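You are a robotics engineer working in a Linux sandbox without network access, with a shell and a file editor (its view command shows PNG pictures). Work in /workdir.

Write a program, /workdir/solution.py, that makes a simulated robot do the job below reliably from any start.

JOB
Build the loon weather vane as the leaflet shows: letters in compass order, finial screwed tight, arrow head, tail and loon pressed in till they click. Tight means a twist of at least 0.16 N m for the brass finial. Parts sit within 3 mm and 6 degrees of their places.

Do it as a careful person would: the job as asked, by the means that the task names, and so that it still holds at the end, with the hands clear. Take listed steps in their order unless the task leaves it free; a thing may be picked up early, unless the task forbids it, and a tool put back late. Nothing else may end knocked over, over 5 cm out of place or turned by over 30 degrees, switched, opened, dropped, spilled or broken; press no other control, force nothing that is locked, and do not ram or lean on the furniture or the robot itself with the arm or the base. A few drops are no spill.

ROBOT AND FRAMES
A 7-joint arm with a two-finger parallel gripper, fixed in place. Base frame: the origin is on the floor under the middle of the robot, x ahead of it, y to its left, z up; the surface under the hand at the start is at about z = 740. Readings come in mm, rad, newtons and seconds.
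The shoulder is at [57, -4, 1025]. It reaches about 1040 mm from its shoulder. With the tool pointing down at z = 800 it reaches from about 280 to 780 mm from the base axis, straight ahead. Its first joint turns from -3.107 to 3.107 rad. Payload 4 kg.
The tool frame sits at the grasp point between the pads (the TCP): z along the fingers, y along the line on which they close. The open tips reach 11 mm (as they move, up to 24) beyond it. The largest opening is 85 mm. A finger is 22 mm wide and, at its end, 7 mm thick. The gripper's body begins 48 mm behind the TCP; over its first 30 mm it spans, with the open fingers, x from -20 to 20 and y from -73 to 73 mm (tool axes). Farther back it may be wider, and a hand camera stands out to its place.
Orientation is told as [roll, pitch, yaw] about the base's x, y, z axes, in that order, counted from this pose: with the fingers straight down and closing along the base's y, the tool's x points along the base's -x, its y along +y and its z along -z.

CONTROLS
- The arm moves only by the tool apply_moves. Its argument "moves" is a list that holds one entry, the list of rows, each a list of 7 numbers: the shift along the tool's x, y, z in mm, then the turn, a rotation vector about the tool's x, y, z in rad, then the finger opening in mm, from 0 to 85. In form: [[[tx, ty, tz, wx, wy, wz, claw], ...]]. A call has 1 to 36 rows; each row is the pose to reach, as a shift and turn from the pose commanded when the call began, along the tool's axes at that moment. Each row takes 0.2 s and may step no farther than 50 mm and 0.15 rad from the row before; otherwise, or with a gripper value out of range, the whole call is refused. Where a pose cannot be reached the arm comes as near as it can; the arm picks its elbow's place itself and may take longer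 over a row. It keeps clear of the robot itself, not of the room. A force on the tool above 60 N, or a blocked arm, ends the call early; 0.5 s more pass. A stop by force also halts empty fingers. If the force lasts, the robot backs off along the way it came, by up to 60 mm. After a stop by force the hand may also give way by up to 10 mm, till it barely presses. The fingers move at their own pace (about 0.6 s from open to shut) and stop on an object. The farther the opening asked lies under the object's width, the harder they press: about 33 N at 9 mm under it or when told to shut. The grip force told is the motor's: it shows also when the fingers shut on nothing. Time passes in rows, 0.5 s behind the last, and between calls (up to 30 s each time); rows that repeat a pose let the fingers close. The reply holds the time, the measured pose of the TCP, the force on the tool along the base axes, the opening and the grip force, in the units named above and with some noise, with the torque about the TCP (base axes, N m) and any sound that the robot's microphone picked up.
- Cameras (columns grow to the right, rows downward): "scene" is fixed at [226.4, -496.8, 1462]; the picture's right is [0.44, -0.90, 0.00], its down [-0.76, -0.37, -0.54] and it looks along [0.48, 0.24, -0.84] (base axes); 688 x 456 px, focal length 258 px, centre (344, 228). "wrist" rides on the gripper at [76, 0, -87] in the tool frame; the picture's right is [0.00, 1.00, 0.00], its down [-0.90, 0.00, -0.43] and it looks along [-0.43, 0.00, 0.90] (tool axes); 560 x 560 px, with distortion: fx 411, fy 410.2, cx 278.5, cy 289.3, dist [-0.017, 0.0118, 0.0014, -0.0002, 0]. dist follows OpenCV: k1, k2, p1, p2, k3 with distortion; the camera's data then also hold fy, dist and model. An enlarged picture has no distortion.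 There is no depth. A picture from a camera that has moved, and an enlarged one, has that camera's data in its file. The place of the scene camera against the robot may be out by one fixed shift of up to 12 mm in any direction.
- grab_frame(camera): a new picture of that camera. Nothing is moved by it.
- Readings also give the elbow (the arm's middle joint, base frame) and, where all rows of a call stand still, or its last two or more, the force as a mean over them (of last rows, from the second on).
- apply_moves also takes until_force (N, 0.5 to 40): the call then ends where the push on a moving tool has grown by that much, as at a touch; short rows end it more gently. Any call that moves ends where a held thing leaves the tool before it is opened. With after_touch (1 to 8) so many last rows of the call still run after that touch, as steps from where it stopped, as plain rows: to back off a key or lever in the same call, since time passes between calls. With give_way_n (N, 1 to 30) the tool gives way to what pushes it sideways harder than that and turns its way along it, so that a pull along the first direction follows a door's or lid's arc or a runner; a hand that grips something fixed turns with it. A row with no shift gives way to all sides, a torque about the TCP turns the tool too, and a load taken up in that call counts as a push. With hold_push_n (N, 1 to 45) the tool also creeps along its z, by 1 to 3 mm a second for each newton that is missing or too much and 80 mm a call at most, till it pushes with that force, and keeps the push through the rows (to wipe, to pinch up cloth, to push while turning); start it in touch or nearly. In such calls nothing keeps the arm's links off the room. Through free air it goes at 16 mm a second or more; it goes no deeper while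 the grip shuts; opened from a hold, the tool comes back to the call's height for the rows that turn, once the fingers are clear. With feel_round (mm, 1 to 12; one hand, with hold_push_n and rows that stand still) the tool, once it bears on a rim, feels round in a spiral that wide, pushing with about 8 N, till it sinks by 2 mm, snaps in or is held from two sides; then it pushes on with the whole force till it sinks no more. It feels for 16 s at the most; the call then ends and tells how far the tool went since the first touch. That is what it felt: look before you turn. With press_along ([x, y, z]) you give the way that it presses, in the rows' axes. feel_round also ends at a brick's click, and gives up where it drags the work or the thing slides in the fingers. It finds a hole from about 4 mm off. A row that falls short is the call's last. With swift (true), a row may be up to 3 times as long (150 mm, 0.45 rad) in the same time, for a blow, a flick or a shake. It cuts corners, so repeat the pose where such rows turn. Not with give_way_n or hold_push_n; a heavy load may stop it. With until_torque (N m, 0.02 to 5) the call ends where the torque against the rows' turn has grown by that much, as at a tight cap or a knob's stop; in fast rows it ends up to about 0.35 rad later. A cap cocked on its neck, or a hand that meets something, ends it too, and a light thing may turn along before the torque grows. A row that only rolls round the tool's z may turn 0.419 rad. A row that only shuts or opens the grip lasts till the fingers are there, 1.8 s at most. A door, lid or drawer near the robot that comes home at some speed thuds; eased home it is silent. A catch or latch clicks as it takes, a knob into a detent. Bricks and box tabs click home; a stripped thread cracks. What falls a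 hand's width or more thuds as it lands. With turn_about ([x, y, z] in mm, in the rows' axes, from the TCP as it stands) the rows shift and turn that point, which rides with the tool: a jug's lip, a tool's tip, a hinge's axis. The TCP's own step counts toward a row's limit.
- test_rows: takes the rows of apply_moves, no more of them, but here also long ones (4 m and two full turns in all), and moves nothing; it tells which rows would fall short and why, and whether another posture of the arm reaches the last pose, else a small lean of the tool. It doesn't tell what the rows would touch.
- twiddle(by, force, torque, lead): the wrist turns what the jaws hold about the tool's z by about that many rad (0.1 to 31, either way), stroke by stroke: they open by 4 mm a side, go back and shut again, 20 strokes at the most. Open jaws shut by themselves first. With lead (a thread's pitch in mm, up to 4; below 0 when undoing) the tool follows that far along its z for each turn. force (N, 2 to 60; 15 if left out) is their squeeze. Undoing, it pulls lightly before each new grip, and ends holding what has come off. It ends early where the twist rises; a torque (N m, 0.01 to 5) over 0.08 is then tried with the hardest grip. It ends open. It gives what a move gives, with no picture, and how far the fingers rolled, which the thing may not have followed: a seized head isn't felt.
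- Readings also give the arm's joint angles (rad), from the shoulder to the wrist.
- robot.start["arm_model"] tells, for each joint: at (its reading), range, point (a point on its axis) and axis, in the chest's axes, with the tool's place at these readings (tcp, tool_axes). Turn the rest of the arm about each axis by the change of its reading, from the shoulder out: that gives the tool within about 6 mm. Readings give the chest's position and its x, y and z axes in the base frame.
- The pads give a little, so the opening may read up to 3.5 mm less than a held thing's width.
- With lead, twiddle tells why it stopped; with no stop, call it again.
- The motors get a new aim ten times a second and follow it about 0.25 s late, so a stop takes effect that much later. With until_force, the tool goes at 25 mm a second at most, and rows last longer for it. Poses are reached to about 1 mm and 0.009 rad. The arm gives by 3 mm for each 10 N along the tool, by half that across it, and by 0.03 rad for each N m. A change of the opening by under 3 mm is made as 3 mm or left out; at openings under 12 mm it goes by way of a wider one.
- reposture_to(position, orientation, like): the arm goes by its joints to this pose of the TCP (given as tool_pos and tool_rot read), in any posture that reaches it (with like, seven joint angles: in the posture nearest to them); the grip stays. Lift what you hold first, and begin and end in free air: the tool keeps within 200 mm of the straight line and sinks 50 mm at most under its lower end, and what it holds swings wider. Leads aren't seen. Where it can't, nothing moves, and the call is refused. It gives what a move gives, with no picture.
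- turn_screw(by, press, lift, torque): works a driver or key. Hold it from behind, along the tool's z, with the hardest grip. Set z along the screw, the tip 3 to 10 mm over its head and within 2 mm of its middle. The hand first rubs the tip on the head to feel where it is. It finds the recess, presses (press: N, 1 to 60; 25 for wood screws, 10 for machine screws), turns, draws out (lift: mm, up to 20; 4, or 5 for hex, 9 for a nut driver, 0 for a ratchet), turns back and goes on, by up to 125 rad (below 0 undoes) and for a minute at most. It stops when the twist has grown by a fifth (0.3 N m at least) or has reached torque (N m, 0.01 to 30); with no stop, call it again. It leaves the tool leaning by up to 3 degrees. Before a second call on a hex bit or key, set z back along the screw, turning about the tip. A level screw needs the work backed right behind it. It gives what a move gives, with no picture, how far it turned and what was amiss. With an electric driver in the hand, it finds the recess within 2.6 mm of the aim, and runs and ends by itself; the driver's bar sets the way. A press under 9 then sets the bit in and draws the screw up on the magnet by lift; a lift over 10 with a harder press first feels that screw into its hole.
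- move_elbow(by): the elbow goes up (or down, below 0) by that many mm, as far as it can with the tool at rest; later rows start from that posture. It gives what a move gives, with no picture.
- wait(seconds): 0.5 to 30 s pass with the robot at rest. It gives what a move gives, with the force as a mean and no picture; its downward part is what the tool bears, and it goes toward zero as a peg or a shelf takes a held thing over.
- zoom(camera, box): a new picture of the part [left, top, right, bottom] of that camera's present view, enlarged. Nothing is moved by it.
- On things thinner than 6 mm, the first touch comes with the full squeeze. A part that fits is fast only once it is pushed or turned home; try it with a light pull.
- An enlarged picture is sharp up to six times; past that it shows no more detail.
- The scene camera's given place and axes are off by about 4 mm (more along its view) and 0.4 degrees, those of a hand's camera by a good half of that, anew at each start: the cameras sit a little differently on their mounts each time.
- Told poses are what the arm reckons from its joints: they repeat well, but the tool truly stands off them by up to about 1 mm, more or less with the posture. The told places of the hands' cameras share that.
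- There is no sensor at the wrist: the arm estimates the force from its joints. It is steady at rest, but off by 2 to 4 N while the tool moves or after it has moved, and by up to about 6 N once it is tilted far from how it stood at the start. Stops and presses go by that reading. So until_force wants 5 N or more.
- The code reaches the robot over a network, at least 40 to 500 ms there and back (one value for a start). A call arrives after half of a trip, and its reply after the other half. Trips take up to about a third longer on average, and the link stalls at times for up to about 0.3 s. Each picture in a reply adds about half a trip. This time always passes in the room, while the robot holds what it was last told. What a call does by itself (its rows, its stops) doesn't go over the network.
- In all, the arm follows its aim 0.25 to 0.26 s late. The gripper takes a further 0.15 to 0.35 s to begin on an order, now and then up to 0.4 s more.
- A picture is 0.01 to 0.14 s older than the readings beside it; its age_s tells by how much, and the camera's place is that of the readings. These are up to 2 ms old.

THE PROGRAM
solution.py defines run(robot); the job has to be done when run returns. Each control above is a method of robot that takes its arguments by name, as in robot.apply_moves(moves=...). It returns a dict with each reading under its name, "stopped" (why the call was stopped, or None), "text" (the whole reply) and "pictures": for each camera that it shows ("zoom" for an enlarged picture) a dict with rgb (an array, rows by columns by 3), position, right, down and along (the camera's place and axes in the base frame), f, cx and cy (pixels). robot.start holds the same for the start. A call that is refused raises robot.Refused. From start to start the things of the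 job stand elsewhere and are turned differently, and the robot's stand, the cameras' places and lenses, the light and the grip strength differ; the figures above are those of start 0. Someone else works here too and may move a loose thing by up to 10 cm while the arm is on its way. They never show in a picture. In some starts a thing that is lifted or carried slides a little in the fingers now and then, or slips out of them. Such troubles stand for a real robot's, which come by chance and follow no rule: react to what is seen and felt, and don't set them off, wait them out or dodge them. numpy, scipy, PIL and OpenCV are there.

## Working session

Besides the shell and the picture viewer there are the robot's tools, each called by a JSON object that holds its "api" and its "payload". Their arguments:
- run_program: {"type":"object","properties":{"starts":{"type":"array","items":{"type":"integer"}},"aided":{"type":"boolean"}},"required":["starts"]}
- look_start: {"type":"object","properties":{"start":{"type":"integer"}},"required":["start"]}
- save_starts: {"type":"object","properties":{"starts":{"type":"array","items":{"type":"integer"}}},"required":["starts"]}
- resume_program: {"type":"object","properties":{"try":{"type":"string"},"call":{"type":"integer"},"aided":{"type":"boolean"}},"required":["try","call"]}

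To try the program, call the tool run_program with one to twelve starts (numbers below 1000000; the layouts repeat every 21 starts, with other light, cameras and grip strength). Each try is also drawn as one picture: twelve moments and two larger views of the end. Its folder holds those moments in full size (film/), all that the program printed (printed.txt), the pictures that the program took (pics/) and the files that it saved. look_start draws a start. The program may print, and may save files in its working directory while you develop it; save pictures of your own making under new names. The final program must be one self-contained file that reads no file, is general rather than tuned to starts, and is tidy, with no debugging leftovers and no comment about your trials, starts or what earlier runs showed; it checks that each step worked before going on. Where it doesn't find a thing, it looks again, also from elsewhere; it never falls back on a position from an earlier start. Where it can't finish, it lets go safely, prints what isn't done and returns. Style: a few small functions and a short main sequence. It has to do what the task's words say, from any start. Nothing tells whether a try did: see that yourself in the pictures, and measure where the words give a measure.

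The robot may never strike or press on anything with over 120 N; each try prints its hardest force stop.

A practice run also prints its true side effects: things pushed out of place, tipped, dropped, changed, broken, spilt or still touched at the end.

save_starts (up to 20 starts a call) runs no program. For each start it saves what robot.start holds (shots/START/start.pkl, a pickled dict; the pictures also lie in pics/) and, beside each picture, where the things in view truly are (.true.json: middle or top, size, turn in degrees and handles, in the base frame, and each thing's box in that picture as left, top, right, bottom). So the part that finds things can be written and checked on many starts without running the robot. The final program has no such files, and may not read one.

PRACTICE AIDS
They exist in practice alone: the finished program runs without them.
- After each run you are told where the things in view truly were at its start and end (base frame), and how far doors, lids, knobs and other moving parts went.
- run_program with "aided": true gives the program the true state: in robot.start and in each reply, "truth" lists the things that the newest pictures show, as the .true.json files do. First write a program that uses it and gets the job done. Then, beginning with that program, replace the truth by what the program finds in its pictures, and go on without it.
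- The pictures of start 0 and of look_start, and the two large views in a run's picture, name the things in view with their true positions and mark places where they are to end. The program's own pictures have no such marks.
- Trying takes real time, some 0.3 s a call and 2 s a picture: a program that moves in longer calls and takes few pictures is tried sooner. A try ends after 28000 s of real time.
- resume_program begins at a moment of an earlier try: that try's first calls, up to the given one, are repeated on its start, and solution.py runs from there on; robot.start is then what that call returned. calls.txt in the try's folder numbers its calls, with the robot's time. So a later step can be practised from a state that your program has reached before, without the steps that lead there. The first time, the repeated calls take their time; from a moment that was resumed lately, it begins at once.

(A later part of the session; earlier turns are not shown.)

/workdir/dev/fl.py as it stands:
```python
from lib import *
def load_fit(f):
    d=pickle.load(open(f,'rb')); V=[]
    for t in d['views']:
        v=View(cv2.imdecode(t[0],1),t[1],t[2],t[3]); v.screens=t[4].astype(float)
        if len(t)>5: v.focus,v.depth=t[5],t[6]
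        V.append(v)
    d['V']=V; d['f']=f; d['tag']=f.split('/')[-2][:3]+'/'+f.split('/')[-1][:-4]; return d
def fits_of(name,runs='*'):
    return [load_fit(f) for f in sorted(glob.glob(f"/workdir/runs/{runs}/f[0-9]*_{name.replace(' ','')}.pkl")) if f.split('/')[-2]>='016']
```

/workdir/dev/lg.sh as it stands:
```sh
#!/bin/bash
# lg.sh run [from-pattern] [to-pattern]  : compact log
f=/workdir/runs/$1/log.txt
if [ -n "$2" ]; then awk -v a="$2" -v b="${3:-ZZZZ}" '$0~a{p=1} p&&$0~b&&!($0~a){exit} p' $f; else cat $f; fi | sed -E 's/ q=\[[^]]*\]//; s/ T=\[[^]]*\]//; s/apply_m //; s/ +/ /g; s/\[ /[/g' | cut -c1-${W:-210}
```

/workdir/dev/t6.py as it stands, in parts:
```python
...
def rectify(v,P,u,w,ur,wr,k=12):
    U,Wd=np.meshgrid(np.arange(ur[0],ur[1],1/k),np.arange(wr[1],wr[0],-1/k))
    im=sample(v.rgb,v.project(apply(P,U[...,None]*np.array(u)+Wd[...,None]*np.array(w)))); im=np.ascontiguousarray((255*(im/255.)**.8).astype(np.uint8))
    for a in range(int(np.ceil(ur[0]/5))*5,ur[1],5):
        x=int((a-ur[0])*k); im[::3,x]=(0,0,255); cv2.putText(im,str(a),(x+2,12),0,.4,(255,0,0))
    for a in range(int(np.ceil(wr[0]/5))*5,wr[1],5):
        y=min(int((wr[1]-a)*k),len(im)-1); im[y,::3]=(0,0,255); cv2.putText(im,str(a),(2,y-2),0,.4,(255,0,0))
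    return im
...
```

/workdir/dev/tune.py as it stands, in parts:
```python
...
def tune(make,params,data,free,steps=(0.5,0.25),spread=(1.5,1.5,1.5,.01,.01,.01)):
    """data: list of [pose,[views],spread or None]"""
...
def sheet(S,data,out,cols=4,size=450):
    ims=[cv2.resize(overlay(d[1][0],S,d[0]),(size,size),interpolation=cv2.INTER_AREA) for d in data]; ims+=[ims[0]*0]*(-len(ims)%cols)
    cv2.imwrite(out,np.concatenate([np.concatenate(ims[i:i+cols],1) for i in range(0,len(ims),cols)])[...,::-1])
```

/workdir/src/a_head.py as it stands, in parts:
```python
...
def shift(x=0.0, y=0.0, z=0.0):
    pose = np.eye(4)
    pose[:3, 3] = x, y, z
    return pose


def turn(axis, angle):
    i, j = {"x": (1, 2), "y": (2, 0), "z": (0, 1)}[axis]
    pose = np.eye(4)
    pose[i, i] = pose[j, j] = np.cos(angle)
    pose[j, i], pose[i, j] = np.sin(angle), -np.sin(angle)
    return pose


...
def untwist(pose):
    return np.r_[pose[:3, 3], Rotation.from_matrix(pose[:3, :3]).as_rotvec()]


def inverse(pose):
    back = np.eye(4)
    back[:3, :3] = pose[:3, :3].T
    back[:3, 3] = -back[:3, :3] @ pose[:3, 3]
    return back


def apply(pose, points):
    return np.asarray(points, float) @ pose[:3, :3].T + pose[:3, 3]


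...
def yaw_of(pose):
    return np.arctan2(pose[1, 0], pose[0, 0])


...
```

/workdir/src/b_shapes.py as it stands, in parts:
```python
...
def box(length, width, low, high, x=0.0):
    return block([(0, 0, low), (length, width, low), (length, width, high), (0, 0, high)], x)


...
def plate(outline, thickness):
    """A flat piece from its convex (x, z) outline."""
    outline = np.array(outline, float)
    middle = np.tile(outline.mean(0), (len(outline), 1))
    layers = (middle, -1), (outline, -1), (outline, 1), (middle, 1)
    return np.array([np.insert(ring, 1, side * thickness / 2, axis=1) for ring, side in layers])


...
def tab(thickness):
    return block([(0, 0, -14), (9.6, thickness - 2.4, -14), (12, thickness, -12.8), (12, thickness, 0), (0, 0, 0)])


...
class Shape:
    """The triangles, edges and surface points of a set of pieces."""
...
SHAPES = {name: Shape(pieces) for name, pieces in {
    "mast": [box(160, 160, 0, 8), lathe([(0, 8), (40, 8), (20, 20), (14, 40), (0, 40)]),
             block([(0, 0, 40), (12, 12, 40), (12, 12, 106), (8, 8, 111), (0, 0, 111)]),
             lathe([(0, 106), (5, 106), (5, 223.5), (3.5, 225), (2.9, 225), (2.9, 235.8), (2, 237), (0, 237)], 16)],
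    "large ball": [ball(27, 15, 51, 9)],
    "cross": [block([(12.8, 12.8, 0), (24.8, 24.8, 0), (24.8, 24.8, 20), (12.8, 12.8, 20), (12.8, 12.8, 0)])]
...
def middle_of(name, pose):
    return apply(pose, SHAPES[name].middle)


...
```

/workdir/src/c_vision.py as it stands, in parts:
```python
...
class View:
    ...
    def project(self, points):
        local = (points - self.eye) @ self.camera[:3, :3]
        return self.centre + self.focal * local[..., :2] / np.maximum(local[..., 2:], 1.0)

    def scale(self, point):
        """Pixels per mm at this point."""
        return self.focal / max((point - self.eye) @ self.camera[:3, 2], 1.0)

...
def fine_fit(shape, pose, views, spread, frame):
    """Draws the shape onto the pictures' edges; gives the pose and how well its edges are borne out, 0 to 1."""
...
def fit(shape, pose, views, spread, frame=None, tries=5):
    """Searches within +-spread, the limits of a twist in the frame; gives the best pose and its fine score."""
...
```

```bash
cd /workdir && ls runs && ls runs/019_start2 | head -80 && W=230 dev/lg.sh 019_start2 "===== tail"
```

```text
002_start1
003_start2
004_start2
005_start2
006_start0
007_start2
008_start2
009_start0
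009_start11
009_start13
009_start2
010_start2
011_start2
012_start0
013_start1
013_start10
013_start11
013_start12
013_start2
013_start3
013_start4
013_start5
013_start6
013_start7
013_start8
013_start9
014_start13
014_start14
014_start15
014_start16
014_start17
014_start18
014_start19
015_start2
016_start2
017_start2
018_start2
019_start2
calls.txt
f001_finial.jpg
f001_finial.pkl
f002_finial.jpg
f002_finial.pkl
f003_finial.jpg
f003_finial.pkl
f004_finial.jpg
f004_finial.pkl
f005_finial.jpg
f005_finial.pkl
f006_finial.jpg
f006_finial.pkl
f007_finial.jpg
f007_finial.pkl
f008_finial.jpg
f008_finial.pkl
f009_mast.jpg
f009_mast.pkl
f010_finial.jpg
f010_finial.pkl
f011_finial.jpg
f011_finial.pkl
f012_finial.jpg
f012_finial.pkl
f013_tail.jpg
f013_tail.pkl
f014_tail.jpg
f014_tail.pkl
f015_tail.jpg
f015_tail.pkl
f016_shaft.jpg
f016_shaft.pkl
f017_tail.jpg
f017_tail.pkl
f018_tail.jpg
f018_tail.pkl
f019_tail.jpg
f019_tail.pkl
f020_loon.jpg
f020_loon.pkl
f021_loon.jpg
f021_loon.pkl
f022_loon.jpg
f022_loon.pkl
f023_shaft.jpg
f023_shaft.pkl
f024_loon.jpg
f024_loon.pkl
f025_loon.jpg
f025_loon.pkl
f026_loon.jpg
f026_loon.pkl
f027_head.jpg
f027_head.pkl
f028_head.jpg
f028_head.pkl
f029_head.jpg
f029_head.pkl
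f030_shaft.jpg
f030_shaft.pkl
film
film.png
log.txt
pics
printed.txt
solution.py
state_321_finial.pkl
state_375_tail.pkl
state_410_loon.pkl
state_444_head.pkl
===== tail
PICK tail cost=1.47 at=[2.53 -0. 25.33] w=10 lean=7
#376 t=812 n=2 p=[490.8 305.2 1035.4] F=[-1.9 -0.6 -0.5] g=24.3/0.1 
#377 t=820 n=36 p=[442.4 116.7 885.8] F=[-1.6 0.5 0. ] g=24.3/0.1 
 fit013 tail q=0.76 d=[-1.23 0.02 -0.05] w=[0.02 2.84 0.49] at=[435.9 158.89 777.4 ] yaw=-82.0 true=[436.0, 158.0, 776.0] -82.0 0
#379 t=822 n=4 p=[440.7 122.9 846.1] F=[-2.2 1.7 1.8] g=24.3/0.1 
 fit014 tail q=0.77 d=[0.47 -0.12 0.01] w=[0. -2.12 0.13] at=[435.83 158.07 776.3 ] yaw=-81.8 true=[436.0, 158.0, 776.0] -82.0 0
#381 t=826 n=10 {'until_force': 10} p=[440.6 127.2 811.3] F=[-2.3 -0.7 0.5] g=24.3/0.0 
#382 t=827 n=2 p=[440.7 127.1 811.4] F=[-2.1 -0.8 0.6] g=9.9/26.9 
#383 t=829 n=6 p=[440.5 126.7 846.7] F=[-2.8 1. 0.2] g=9.9/27.1 
 fit015 tail q=0.87 d=[-0.89 -0.14 1.76] w=[0.01 -0.9 -0.04] at=[435.88 156.68 809.27] yaw=-81.6 true=[436.0, 157.0, 811.0] -81.0 0
#385 t=835 n=23 p=[623.3 324.2 1002.7] F=[-3.7 -0.8 -0.2] g=9.9/27.0 
#386 t=837 n=5 p=[618.1 363.5 1002.9] F=[-2.1 -1.1 0.4] g=9.9/27.3 
#388 t=839 n=7 p=[629.2 285.2 1002.8] F=[-1.8 0.4 0. ] g=9.9/27.2 
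#390 t=841 n=5 p=[622.5 324.2 1002.4] F=[-2.9 -1.2 -1.5] g=9.9/26.6 
 fit016 shaft q=0.74 d=[-0.24 0.25 -0.02] w=[-0.26 0.41 -0.01] at=[491.38 304.88 941.55] yaw=-171.4 true=[492.0, 305.0, 941.0] -171.0 0
 fit017 tail q=0.83 d=[0.53 -0.05 0.32] w=[0. -5.65 -0. ] at=[650.55 328.39 962.1 ] yaw=-171.6 true=[653.0, 329.0, 967.0] -172.0 0
#392 t=844 n=4 p=[622.3 324.1 991.8] F=[-2.8 -1.5 0.1] g=9.9/27.0 
#393 t=846 n=4 p=[622.3 324.1 991.8] F=[-2.9 -1.5 0. ] g=9.9/26.6 
#394 t=847 n=4 p=[622. 325.5 992.1] F=[-2.4 -1.2 -0.4] g=9.9/26.6 
#395 t=849 n=4 p=[621.8 324.7 992.1] F=[-2.7 -0.3 -0.6] g=9.9/26.9 
#396 t=851 n=11 {'until_force': 8} p=[621.4 325.5 981.1] F=[-3.6 -0.6 1.2] g=9.9/27.5 stopped in row 8: the force on the tool changed by as much as was asked; the commanded pose now lies on the row's line, as far along as the tool
#397 t=852 wait n=0 {'seconds': 0.6} p=[622. 324. 980.6] F=[-4.3 -0.9 2.7] g=9.9/26.6 
 fit018 tail q=0.83 d=[-0.51 0.01 0.46] w=[-0. 0.37 0.01] at=[653.57 329.16 942.92] yaw=-171.1 true=[656.0, 330.0, 948.0] -171.0 6
#399 t=856 n=11 {'until_force': 12} p=[621.6 324.7 980.4] F=[-2.8 0.1 3.3] g=9.9/27.2 stopped in row 10: the force on the tool changed by as much as was asked; the commanded pose now lies on the row's line, as far along as the too
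#400 t=857 wait n=0 {'seconds': 0.6} p=[621.6 324.8 980.4] F=[-2.8 0.1 3.4] g=9.9/26.7 
#401 t=858 n=4 p=[621.4 325.7 980.6] F=[-2. 0.2 1.1] g=9.9/26.2 
#402 t=861 n=11 {'until_force': 18} p=[621.8 326.1 978.9] F=[-6. -0.7 12.7] g=9.9/26.9 
#403 t=863 n=4 p=[621.8 326.1 979. ] F=[-5.6 -0.6 11.9] g=9.9/26.7 
#404 t=866 n=11 {'until_force': 25} p=[621.9 327.2 977.5] F=[-7.7 -1.2 22.7] g=9.9/26.3 
#405 t=867 n=4 p=[621.2 327.2 977.7] F=[-8. -1.3 21.3] g=9.9/26.8 
#406 t=870 n=12 {'until_force': 32} p=[624. 327.4 971. ] F=[-6.1 -2. 27.1] g=9.9/26.5 
#407 t=872 n=4 p=[623.5 327.2 970.9] F=[-7. -1.9 25.2] g=9.9/26.4 
#408 t=875 n=2 p=[622. 327.3 977.2] F=[-2.8 -1. -0.4] g=19.4/0.0 {'heard': 'thud, thud'}
#409 t=876 n=6 p=[612.5 322.9 989.2] F=[-1.6 -1.1 -0.2] g=19.4/0.0 
 fit019 tail q=0.28 d=[-1.23 -1.18 -2.97] w=[0.02 -0.02 -1.79] at=[652.25 328.34 933.4 ] yaw=-173.1 true=[738.0, 440.0, 745.0] -132.0 90
===== loon
PICK loon cost=0.57 at=[-0. -0. 33.] w=12 lean=0
#411 t=879 n=2 p=[612.5 322.9 989.1] F=[-1.6 -1.1 -0.2] g=25.8/0.2 
#412 t=884 n=22 p=[450.4 45.9 892.9] F=[-1.6 0.5 1.3] g=25.8/0.1 
 fit020 loon q=0.89 d=[0.39 0.54 -0.16] w=[-0.05 -0.34 0.17] at=[452.21 43.81 804.35] yaw=-81.9 true=[452.0, 45.0, 804.0] -82.0 0
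#414 t=886 n=4 p=[451.8 45.1 854.5] F=[-2.8 -0.7 0.7] g=25.8/0.0 
 fit021 loon q=0.90 d=[-0.22 0.11 -0.04] w=[-0.02 -0.33 -0.06] at=[452.28 44.15 804.31] yaw=-81.9 true=[452.0, 45.0, 804.0] -82.0 0
#416 t=889 n=11 {'until_force': 10} p=[452.5 45.1 819.6] F=[-1.7 -0.6 0.6] g=25.8/0.1 
#417 t=891 n=2 p=[452.4 45.1 818.2] F=[-1. 0.4 0.5] g=12.2/26.5 
#418 t=893 n=6 p=[452.8 45.2 853.7] F=[-2.4 -2. -1.6] g=12.2/26.7 
 fit022 loon q=0.86 d=[-0.24 -0.1 0.16] w=[-0.02 0.25 0.02] at=[452.86 44.05 839.64] yaw=-82.2 true=[453.0, 45.0, 840.0] -82.0 0
#420 t=900 n=25 p=[416.2 293.2 1009.6] F=[-1.9 -0.7 -0.7] g=12.2/26.7 
#421 t=901 n=5 p=[410. 333.2 1009.4] F=[-1.4 -0.3 -0.2] g=12.2/27.4 
#423 t=904 n=7 p=[422.1 253.8 1008.8] F=[-2.5 0.7 0.8] g=12.2/27.3 
#425 t=906 n=5 p=[416.5 292.6 1009.7] F=[-1.8 0.2 -0.5] g=12.2/26.5 
 fit023 shaft q=0.66 d=[0.18 -0.48 0.03] w=[-0.06 0.47 1.32] at=[491.4 305.12 941.59] yaw=-170.0 true=[492.0, 305.0, 941.0] -170.0 0
 fit024 loon q=0.81 d=[0.06 0.03 -0.06] w=[0. -0.15 0. ] at=[415.45 292.5 995.7 ] yaw=-171.0 true=[416.0, 293.0, 996.0] -171.0 0
#427 t=908 n=4 p=[417.6 292.6 998.1] F=[-1.8 0.1 0. ] g=12.2/26.7 
#428 t=910 n=4 p=[416.6 292.1 997.7] F=[-2. 0.2 -0.6] g=12.2/26.7 
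#429 t=911 n=4 p=[417.5 291.9 997.4] F=[-3.1 -0.4 -0.1] g=12.2/27.0 
#430 t=914 n=10 {'until_force': 8} p=[417.2 292.2 978.3] F=[-2.8 0.1 2.7] g=12.2/26.9 
 fit025 loon q=0.82 d=[-0.1 0. 0.05] w=[-0. -0.22 -0. ] at=[416.23 292.07 964.24] yaw=-170.1 true=[417.0, 292.0, 964.0] -170.0 1
#432 t=917 n=11 {'until_force': 12} p=[416.4 292.4 977.9] F=[-4.1 -0.7 2.4] g=12.2/27.1 stopped in row 6: the force on the tool changed by as much as was asked; the commanded pose now lies on the row's line, as far along as the to
#433 t=918 wait n=0 {'seconds': 0.6} p=[416.7 292.6 978.3] F=[-4.8 0.1 2.3] g=12.2/26.9 
#434 t=920 n=4 p=[417. 291.9 978.5] F=[-2.5 -0.7 -0.7] g=12.2/27.2 
#435 t=922 n=11 {'until_force': 18} p=[416.5 292.4 977.1] F=[-1.6 -1. 1.4] g=12.2/27.3 stopped in row 10: the force on the tool changed by as much as was asked; the commanded pose now lies on the row's line, as far along as the to
#436 t=924 wait n=0 {'seconds': 0.6} p=[416.4 292.4 977.1] F=[-1.1 -1. 1.3] g=12.2/27.0 
#437 t=925 n=4 p=[416.5 292.4 977.3] F=[-1.1 -0.6 -1.9] g=12.2/26.9 
#438 t=928 n=11 {'until_force': 25} p=[416. 292.7 976. ] F=[-5.6 -3.6 16.9] g=12.2/27.0 
#439 t=929 n=4 p=[416.1 292.7 976.1] F=[-6.5 -3.4 14.1] g=12.2/27.1 
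#440 t=932 n=11 {'until_force': 32} p=[416.7 293.3 972.9] F=[-6.8 -3.9 28.1] g=12.2/26.7 
#441 t=934 n=4 p=[416.8 293.3 973. ] F=[-6.3 -3.6 25.7] g=12.2/27.0 
#442 t=936 n=2 p=[416.8 293.1 974.1] F=[-0.3 -0.4 -0.6] g=20.9/0.0 
#443 t=938 n=6 p=[416.1 292.9 998. ] F=[-2.3 -1.1 0.2] g=20.9/0.0 
 fit026 loon q=0.83 d=[-0.77 1.12 -1.9 ] w=[0.08 -0.03 -0.61] at=[415.59 293.03 963.56] yaw=-170.6 true=[416.0, 293.0, 963.0] -171.0 2
===== head
PICK head cost=1.90 at=[-0. -0. 25.49] w=10 lean=0
#445 t=940 n=2 p=[416.1 292.9 998. ] F=[-2.3 -1. 0.2] g=23.9/0.1 
#446 t=947 n=26 p=[459.5 -45. 886.1] F=[-3.1 1.3 0.3] g=23.9/0.1 
 fit027 head q=0.75 d=[1.83 2.3 0.01] w=[0.27 -1.5 -3.1 ] at=[468.18 -69.64 776.63] yaw=-82.2 true=[468.0, -66.0, 777.0] -82.0 2
#448 t=948 n=4 p=[465. -45.9 846.6] F=[-2.6 -1.3 -1.2] g=23.9/0.0 
 fit028 head q=0.79 d=[-0.84 0.04 0.02] w=[-0.06 5.56 0.39] at=[468.13 -67.77 774.32] yaw=-81.8 true=[468.0, -66.0, 777.0] -82.0 2
#450 t=952 n=11 {'until_force': 10} p=[465.4 -44.4 811.5] F=[-1.5 -0.3 0.2] g=23.9/0.1 
#451 t=954 n=2 p=[465.5 -44.4 811.6] F=[-1.3 -0.4 0.2] g=9.9/26.7 
#452 t=955 n=6 p=[464.8 -44.2 846.3] F=[-2.9 0.4 -0.5] g=9.9/26.9 
 fit029 head q=0.71 d=[0.93 -0.04 -2.21] w=[0.01 0.3 0.03] at=[467.67 -66.46 811.1 ] yaw=-82.0 true=[468.0, -66.0, 812.0] -82.0 3
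#454 t=962 n=26 p=[358.5 281.7 998.7] F=[-2.9 -1. 1.8] g=9.9/26.9 
#455 t=964 n=5 p=[351.6 321. 998.4] F=[-2.4 -0.7 -0.2] g=9.9/26.8 
#457 t=966 n=7 p=[365.7 242.6 999.5] F=[-2.9 -0.1 0.9] g=9.9/26.6 
#459 t=968 n=5 p=[358.4 281.2 998. ] F=[-1.3 -0.3 0.6] g=9.9/26.9 
 fit030 shaft q=0.39 d=[0.97 -0.04 0.01] w=[0.05 -0.4 -3.94] at=[490.68 304.55 941.58] yaw=-174.0 true=[492.0, 305.0, 942.0] -178.0 2
```

```bash
cd /workdir && python - <<'E'
import cv2,numpy as np
fs=['f013_tail','f014_tail','f015_tail','f017_tail','f018_tail','f027_head','f028_head','f029_head']
ims=[cv2.resize(cv2.imread(f'runs/019_start2/{f}.jpg'),(450,450)) for f in fs]
cv2.imwrite('/tmp/m.png',np.concatenate([np.concatenate(ims[:4],1),np.concatenate(ims[4:],1)]))
E
```

```text
(no output)
```

View /tmp/m.png

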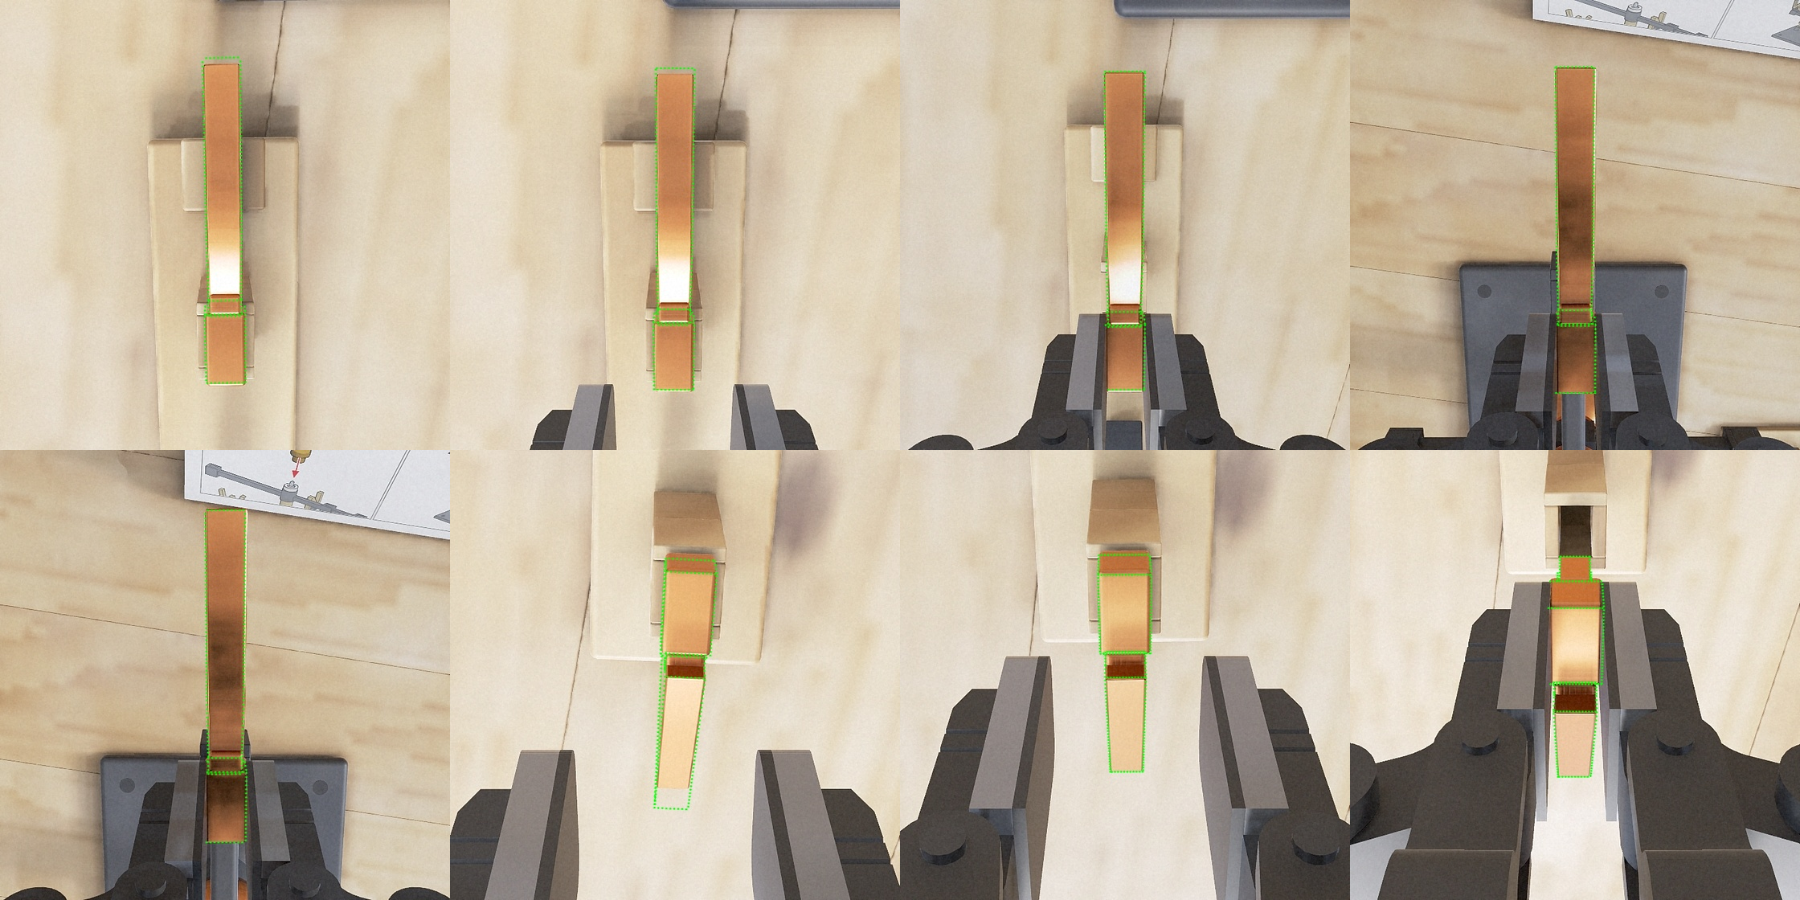

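```bash
cd /workdir && cat dev/t6.py dev/tune.py dev/u2.py dev/lib.py; ls runs/016_start2/*tail* runs/016_start2/*head* runs/016_start2/*loon*
```

```text
from fl import *
def rectify(v,P,u,w,ur,wr,k=12):
    U,Wd=np.meshgrid(np.arange(ur[0],ur[1],1/k),np.arange(wr[1],wr[0],-1/k))
    im=sample(v.rgb,v.project(apply(P,U[...,None]*np.array(u)+Wd[...,None]*np.array(w)))); im=np.ascontiguousarray((255*(im/255.)**.8).astype(np.uint8))
    for a in range(int(np.ceil(ur[0]/5))*5,ur[1],5):
        x=int((a-ur[0])*k); im[::3,x]=(0,0,255); cv2.putText(im,str(a),(x+2,12),0,.4,(255,0,0))
    for a in range(int(np.ceil(wr[0]/5))*5,wr[1],5):
        y=min(int((wr[1]-a)*k),len(im)-1); im[y,::3]=(0,0,255); cv2.putText(im,str(a),(2,y-2),0,.4,(255,0,0))
    return im
if __name__=='__main__':
    d=load_fit('/workdir/runs/016_start2/f036_finial.pkl'); v=d['V'][0]; P=d['result']
    e=apply(inverse(P),v.eye); print(e); u=unit(np.cross((0,0,1),e))
    a=rectify(v,P,u,(0,0,1),(-20,20),(-6,54))
    d=load_fit('/workdir/runs/016_start2/f042_head.pkl'); v=d['V'][0]; P,q=fit(SHAPES['head'],d['result'],[v],(3,3,1,.01,.06,.1),d['result']); print(q); e=apply(inverse(P),v.eye); print(e)
    b=rectify(v,P@shift(0,4*np.sign(e[1]),0),(1,0,0),(0,0,1),(-15,65),(-40,20))
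    cv2.imwrite('/workdir/v/a.png',np.concatenate([a,b],1)[...,::-1])
from fl import *
def tune(make,params,data,free,steps=(0.5,0.25),spread=(1.5,1.5,1.5,.01,.01,.01)):
    """data: list of [pose,[views],spread or None]"""
    def score(p,update=False):
        S=Shape(make(**p)); tot=[]
        for d in data:
            P,q=fine_fit(S,d[0],d[1],np.array(d[2] or spread),shift(*apply(d[0],S.middle))); tot.append(q)
            if update: d[0]=P
        return np.mean(tot)
    score(params,True); best=score(params,True); print('start',round(best,3),flush=True)
    for step in steps:
        for k in free:
            for way in (1,-1):
                moved=False
                while True:
                    p={**params,k:round(params[k]+way*step,2)}; s=score(p)
                    if s>best+0.0007: params,best,moved=p,s,True
                    else: break
                if moved: break
        best=score(params,True); print(step,round(best,3),{k:params[k] for k in free},flush=True)
    return params,Shape(make(**params))
def sheet(S,data,out,cols=4,size=450):
    ims=[cv2.resize(overlay(d[1][0],S,d[0]),(size,size),interpolation=cv2.INTER_AREA) for d in data]; ims+=[ims[0]*0]*(-len(ims)%cols)
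    cv2.imwrite(out,np.concatenate([np.concatenate(ims[i:i+cols],1) for i in range(0,len(ims),cols)])[...,::-1])
from tune import *
def make(bw,b0,b1,sl,sw,wall,hi,ho,H):
    arm=[box(76, bw, b0, b1, x=50.3), socket(sl, sw, wall, 3, H, x=98)]
    return [block([(hi, hi, 0), (ho, ho, 0), (ho, ho, 20), (hi, hi, 20), (hi, hi, 0)])]+[apply(turn("z", k * PI / 2), piece) for k in range(4) for piece in arm]
D=fits_of('cross')
data=[[fit(SHAPES['cross'],d['result'],[v],(2,2,4,0,0,0),shift(*v.focus) if np.isfinite(v.depth) else None)[0],[v],(3,3,3,.01,.01,.01)] for d in D for v in d['V'][:1]]
p=dict(bw=10,b0=4,b1=16,sl=12.8,sw=8.8,wall=3.5,hi=12.8,ho=24.8,H=20)
p,S=tune(make,p,data,[k for k in p],(.5,.25))
sheet(S,data[-8:],'/workdir/v/b.png')
import pickle,glob,os,time
for f in sorted(glob.glob('/workdir/src/[a-y]_*.py')): exec(compile(open(f).read(),f,'exec'))
from rect import load,save,rect
def cam_of(pic):
    c=np.eye(4); c[:3,:3]=Rotation.from_matrix(np.array([pic['right'],pic['down'],pic['along']]).T).as_matrix(); c[:3,3]=pic['position']; return c
def view_of(d,corr=np.eye(4)):
    pic=d['pic']; return View(pic['rgb'],cam_of(pic)@corr,pic['f'],(pic['cx']-0.5,pic['cy']-0.5))
TN={'mast':'weather vane mast','large ball':'large copper ball','cross':'compass cross','N':'north letter','E':'east letter','S':'south letter','W':'west letter','small ball':'small copper ball','sleeve':'long brass sleeve','shaft':'arrow shaft','ring':'white bearing ring','finial':'brass finial','tail':'arrow tail','loon':'loon figure','head':'arrow head'}
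def true_pose(truth,n,flip=1):
    t=truth[TN[n]]; R=turn('z',np.radians(t['yaw']))
    if t['tilt']>60: R=R@(turn('y',PI/2) if n=='finial' else turn('x',flip*PI/2))
    elif n=='head': R=R@turn('y',np.radians(t['tilt']))
    return shift(*t['centre'])@R@shift(*-SHAPES[n].middle)
def overlay(view,shape,pose,k=1,gain=1.2,img=None):
    im=(255*(view.rgb/255.)**(1/gain)).astype(np.uint8) if img is None else img
    if k!=1 and img is None: im=cv2.resize(im,None,fx=k,fy=k,interpolation=cv2.INTER_CUBIC)
    im=np.ascontiguousarray(im)
    p,_=outline(shape,pose,view,1200)
    for u in (view.project(apply(pose,p))+0.5)*k-0.5: cv2.circle(im,tuple(np.round(u*8).astype(int)),5,(0,255,0),-1,cv2.LINE_AA,3)
    return im
np.set_printoptions(precision=3,suppress=True,linewidth=170)
runs/016_start2/f038_tail.jpg
runs/016_start2/f038_tail.pkl
runs/016_start2/f039_tail.jpg
runs/016_start2/f039_tail.pkl
runs/016_start2/f040_loon.jpg
runs/016_start2/f040_loon.pkl
runs/016_start2/f041_loon.jpg
runs/016_start2/f041_loon.pkl
runs/016_start2/f042_head.jpg
runs/016_start2/f042_head.pkl
runs/016_start2/f043_head.jpg
runs/016_start2/f043_head.pkl
```

```bash
cd /workdir/dev && cat > t7.py <<'E'
from t6 import *
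ims=[]
for f,n,ur,wr in (('f038_tail','tail',(-72,16),(-40,20)),('f042_head','head',(-16,64),(-40,20))):
    d=load_fit(f'/workdir/runs/016_start2/{f}.pkl'); v=d['V'][0]; t=d['truth']; print(t)
    P,q=fit(SHAPES[n],d['result'],[v],(3,3,0.3,.01,.06,.1),d['result']); e=apply(inverse(P),v.eye); print(q,e,untwist(P))
    ims.append(rectify(v,P@shift(0,4*np.sign(e[1]),0),(1,0,0),(0,0,1),ur,wr,11))
cv2.imwrite('/workdir/v/a.png',np.concatenate(ims,1)[...,::-1])
E
python t7.py
```

```text
{'name': 'arrow tail', 'centre': [436.0, 158.0, 776.0], 'size': [76.0, 10.0, 50.0], 'yaw': -82.0, 'tilt': 0, 'foot_top_z': [751.0, 801.0]}
0.6649702245646237 [ 14.128 224.64  153.071] [440.029 129.515 785.979  -0.018  -0.02   -1.402]
{'name': 'arrow head', 'centre': [468.0, -66.0, 777.0], 'size': [66.0, 10.0, 45.0], 'yaw': -82.0, 'tilt': 2, 'foot_top_z': [753.0, 801.0]}
0.6300860375798227 [-37.45  224.425 151.484] [462.159 -44.529 786.015   0.051   0.063  -1.45 ]
```

View /workdir/v/a.png

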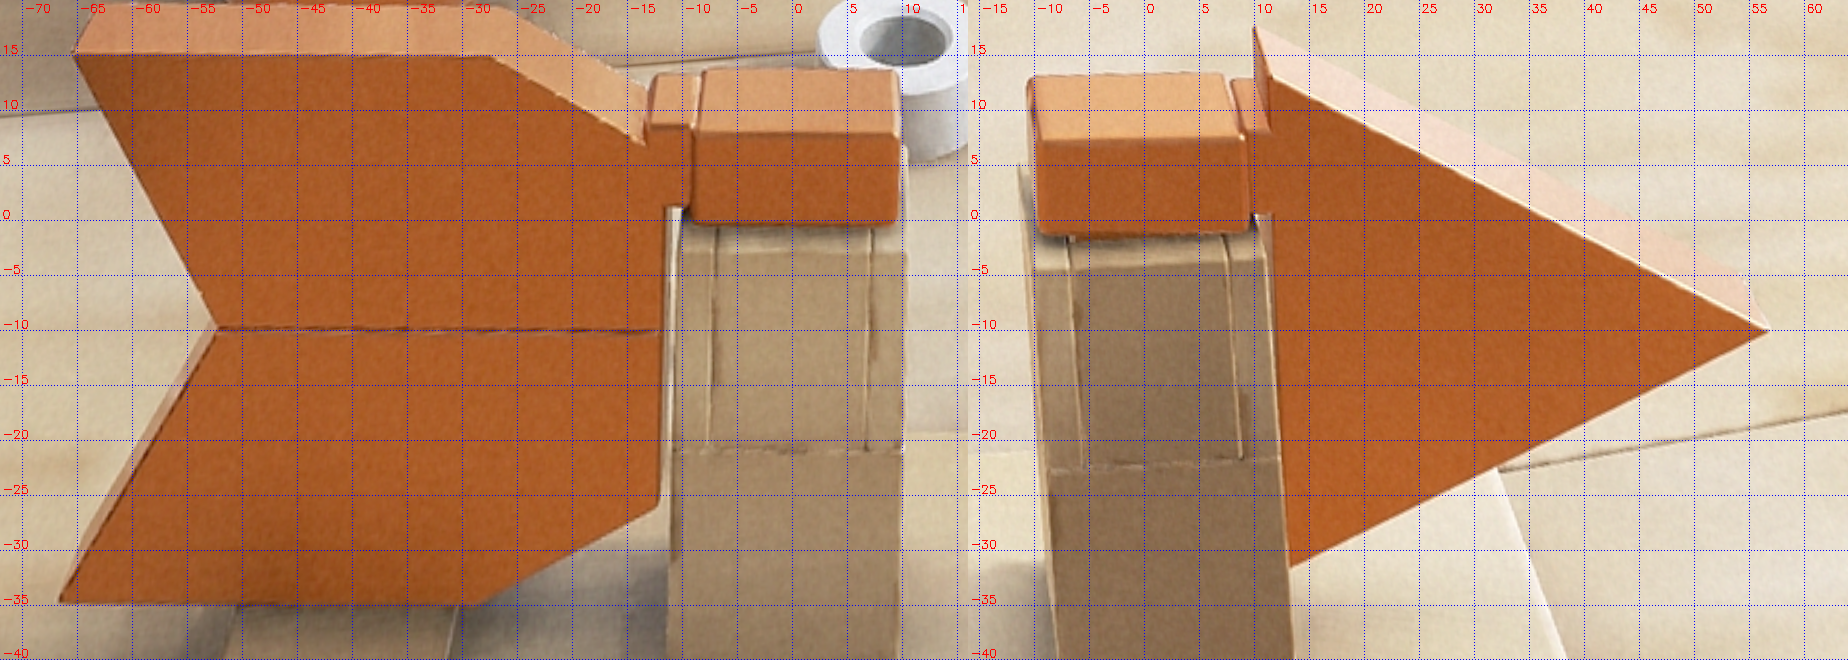

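```bash
cd /workdir/dev && cat > u3.py <<'E'
from tune import *
import sys
def tail(b,n1,nz,r,rz,k,e,bl,bh,t,nt):
    return [tab(6), box(bl, b, 0, bh), box(n1-9, nt, 1, nz, x=-(9+n1)/2),
             plate([(-r, -10), (-r, rz), (-k, 15), (-e, 15), (-53, -10)], t),
             plate([(-r, -10), (-r, -20-rz), (-k, -35), (-e, -35), (-53, -10)], t)]
def head(b,n1,nz,r,h,e,bl,bh,t,nt):
    return [tab(6), box(bl, b, 0, bh), box(n1-9, nt, 1, nz, x=(9+n1)/2), plate([(r, -10-h), (e, -10), (r, -10+h)], t)]
n=sys.argv[1]
data=[]
for d in fits_of(n):
    t=d['truth']
    if t['tilt']>20 or d['tag'] in ('016/f039_tail','016/f043_head'): continue
    v=d['V'][0]; P=d['result']; tilt=np.radians(t['tilt'] if n=='tail' else 2.5)
    R=turn('z',yaw_of(P))@turn('y',tilt); c=np.array(t['centre'],float)
    P=shift(*c)@R@shift(*-SHAPES[n].middle)
    if P[2,3]<790: P[2,3]=786
    best=max((fine_fit(SHAPES[n],shift(x,y)@P,[v],np.array([2,2,.2,.005,.003,.03]),P) for x in(-1,0,1) for y in (-1,0,1)),key=lambda r:r[1])
    print(d['tag'],t['centre'],middle_of(n,best[0]),round(best[1],2))
    data.append([best[0],[v],(2,2,.05,.003,.001,.02)])
p=dict(b=10,n1=13,nz=8,r=12,bl=18,bh=8,t=8,nt=8)
p.update(dict(rz=6,k=28.5,e=66) if n=='tail' else dict(h=22,e=56))
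p,S=tune(globals()[n],p,data,list(p),(.5,.25))
for d in data: print(apply(d[0],SHAPES[n].middle))
sheet(S,data,f'/workdir/v/{n}.png',4 if n=='head' else 3,450 if n=='head' else 560)
E
python u3.py tail & python u3.py head > /tmp/h.txt; wait; cat /tmp/h.txt
```

```text
016/f038_tail [436.0, 158.0, 776.0] [436.199 158.528 776.004] 0.6
019/f013_tail [436.0, 158.0, 776.0] [436.002 158.018 776.001] 0.76
019/f014_tail [436.0, 158.0, 776.0] [435.833 157.897 775.998] 0.77
019/f015_tail [436.0, 157.0, 811.0] [435.853 157.625 811.   ] 0.8
019/f017_tail [653.0, 329.0, 967.0] [653.139 328.44  966.997] 0.71
019/f018_tail [656.0, 330.0, 948.0] [655.518 329.041 948.047] 0.7
start 0.768
0.5 0.827 {'b': 10, 'n1': 14.0, 'nz': 7.0, 'r': 12.5, 'bl': 18.5, 'bh': 8, 't': 7.5, 'nt': 8.5, 'rz': 5.5, 'k': 28.5, 'e': 66}
0.25 0.829 {'b': 10, 'n1': 14.0, 'nz': 6.75, 'r': 12.25, 'bl': 18.5, 'bh': 8, 't': 7.5, 'nt': 8.5, 'rz': 5.5, 'k': 28.5, 'e': 66}
[436.464 157.572 776.001]
[435.908 157.742 776.001]
[435.714 157.693 775.997]
[436.078 157.66  811.002]
[653.518 328.675 966.995]
[656.093 329.319 948.047]
016/f042_head [468.0, -66.0, 777.0] [465.603 -67.263 774.967] 0.49
019/f027_head [468.0, -66.0, 777.0] [467.861 -66.851 774.967] 0.74
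019/f028_head [468.0, -66.0, 777.0] [468.029 -67.498 774.948] 0.77
019/f029_head [468.0, -66.0, 812.0] [467.724 -66.484 811.981] 0.65
start 0.724
0.5 0.754 {'b': 10, 'n1': 13, 'nz': 8, 'r': 12.5, 'bl': 18.5, 'bh': 8, 't': 8, 'nt': 8, 'h': 22.5, 'e': 55.5}
0.25 0.778 {'b': 9.75, 'n1': 13, 'nz': 8.5, 'r': 12.5, 'bl': 18.75, 'bh': 7.75, 't': 8, 'nt': 7.75, 'h': 22.25, 'e': 55.5}
[465.615 -67.816 774.967]
[468.034 -67.858 774.968]
[468.114 -67.841 774.949]
[467.687 -66.43  811.98 ]
```

```bash
cd /workdir/dev && cat > t8.py <<'E'
from fl import *
ims=[]
for f in ('f014_tail','f015_tail','f017_tail','f028_head','f029_head'):
    d=load_fit(f'/workdir/runs/019_start2/{f}.pkl'); v=d['V'][0]; P=d['result']
    c=v.project(apply(P,(-5 if 'tail' in f else 5,0,8))); s=v.scale(P[:3,3]); print(s,v.rgb.shape,apply(inverse(P),v.eye))
    h=int(22*s); w=int(9*s); x,y=int(c[0]),int(c[1])
    ims.append(cv2.resize(v.rgb[max(y-h,0):y+h,x-w:x+w],(360,880),interpolation=cv2.INTER_CUBIC))
cv2.imwrite('/workdir/v/a.png',np.concatenate(ims,1)[...,::-1])
E
python t8.py
```

```text
4.748320583333132 (560, 560, 3) [-60.164  -0.794 157.075]
4.713439370134198 (560, 560, 3) [-62.809  -0.566 125.19 ]
4.787218713867039 (560, 560, 3) [-51.114  -0.518 131.012]
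6.16931613909322 (560, 560, 3) [-86.008   0.477 143.242]
6.477623231452286 (560, 560, 3) [-84.663  -0.763 105.328]
```

View /workdir/v/a.png

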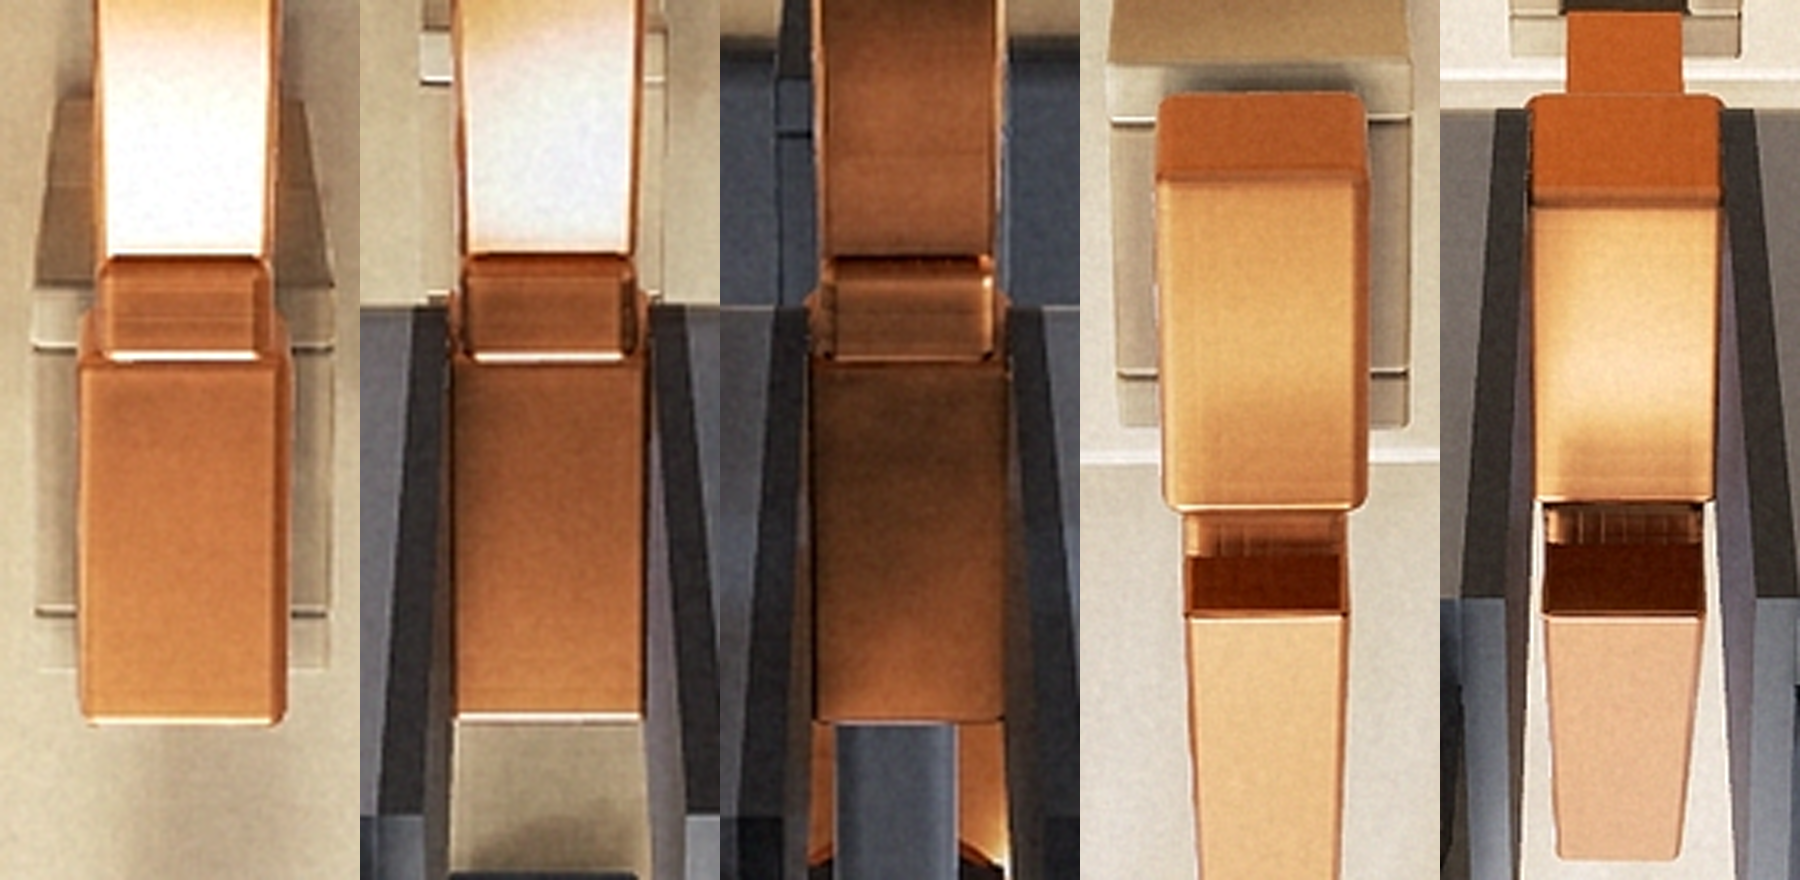

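```bash
cd /workdir/dev && cat > u3.py <<'E'
from tune import *
import sys
def tail(b,n1,nz,r,rz,k,e,bl,bh,t,nt):
    return [tab(6), box(bl, b, 0, bh), box(n1-9, nt, 1, nz, x=-(9+n1)/2),
             plate([(-r, -10), (-r, rz), (-k, 15), (-e, 15), (-53, -10)], t),
             plate([(-r, -10), (-r, -20-rz), (-k, -35), (-e, -35), (-53, -10)], t)]
def head(b,n1,nz,r,h,e,bl,bh,t,nt,zc):
    return [tab(6), box(bl, b, 0, bh), box(n1-9, nt, 1, nz, x=(9+n1)/2), plate([(r, zc-h), (e, zc), (r, zc+h)], t)]
n=sys.argv[1]
p=dict(b=9.75,n1=14,nz=8,r=12,bl=18,bh=8,t=7.75,nt=8)
p.update(dict(rz=6,k=28.5,e=66) if n=='tail' else dict(h=22,e=56,zc=-8))
S0=Shape(globals()[n](**p))
data=[]
for d in fits_of(n):
    t=d['truth']
    if t['tilt']>20 or d['tag'] in ('016/f039_tail','016/f043_head'): continue
    v=d['V'][0]; P=d['result']; tilt=np.radians(t['tilt'] if n=='tail' else 2.5)
    R=turn('z',np.radians(t['yaw']))@turn('y',tilt); c=np.array(t['centre'],float)
    P=shift(*c)@R@shift(*((29,0,10) if n=='tail' else (-24,0,8)))
    if P[2,3]<790: P[2,3]=786+.4*(n=='head')
    best=max((fine_fit(S0,shift(x,y)@P,[v],np.array([2,2,.1,.005,.003,.02]),P) for x in(-1,0,1) for y in (-1,0,1)),key=lambda r:r[1])
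    print(d['tag'],P[:3,3],best[0][:3,3],round(best[1],2))
    data.append([best[0],[v],(2,2,.03,.003,.001,.02)])
p,S=tune(globals()[n],p,data,[k for k in p if k not in('bl','bh','n1')],(.5,.25))
for d in data: print(d[0][:3,3])
sheet(S,data,f'/workdir/v/{n}.png',4 if n=='head' else 3,450 if n=='head' else 560)
E
python u3.py tail & python u3.py head > /tmp/h.txt; wait; cat /tmp/h.txt
```

```text
016/f038_tail [440.036 129.282 786.   ] [440.274 129.112 785.996] 0.69
019/f013_tail [440.036 129.282 786.   ] [440.202 129.321 786.   ] 0.81
019/f014_tail [440.036 129.282 786.   ] [440.02  129.199 785.997] 0.84
019/f015_tail [440.537 128.357 821.   ] [440.69  129.047 821.001] 0.85
019/f017_tail [624.282 324.964 977.   ] [624.441 324.766 976.996] 0.76
019/f018_tail [626.482 325.325 954.914] [626.58  324.429 954.926] 0.76
start 0.776
0.5 0.812 {'b': 9.75, 'nz': 8.5, 'r': 12, 't': 7.25, 'nt': 7.5, 'rz': 6, 'k': 28.5, 'e': 66}
0.25 0.824 {'b': 10.0, 'nz': 8.25, 'r': 12, 't': 7.25, 'nt': 7.5, 'rz': 5.75, 'k': 28.5, 'e': 66}
[440.281 129.091 786.006]
[440.125 129.332 786.001]
[439.976 129.235 785.995]
[440.428 129.03  821.004]
[624.799 324.242 976.998]
[626.625 324.411 954.927]
016/f042_head [464.712 -42.602 786.4  ] [465.175 -43.372 786.406] 0.49
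019/f027_head [464.712 -42.602 786.4  ] [464.475 -44.113 786.375] 0.74
019/f028_head [464.712 -42.602 786.4  ] [464.702 -43.995 786.385] 0.78
019/f029_head [464.712 -42.602 821.039] [464.618 -43.892 821.027] 0.63
start 0.674
0.5 0.749 {'b': 9.75, 'nz': 9.5, 'r': 11.5, 't': 7.75, 'nt': 7.5, 'h': 22, 'e': 54.5, 'zc': -8}
0.25 0.755 {'b': 9.75, 'nz': 9.25, 'r': 11.5, 't': 7.75, 'nt': 7.5, 'h': 22, 'e': 54.5, 'zc': -8}
[464.641 -44.263 786.432]
[464.686 -44.147 786.377]
[464.696 -43.915 786.387]
[464.65  -44.334 821.029]
```

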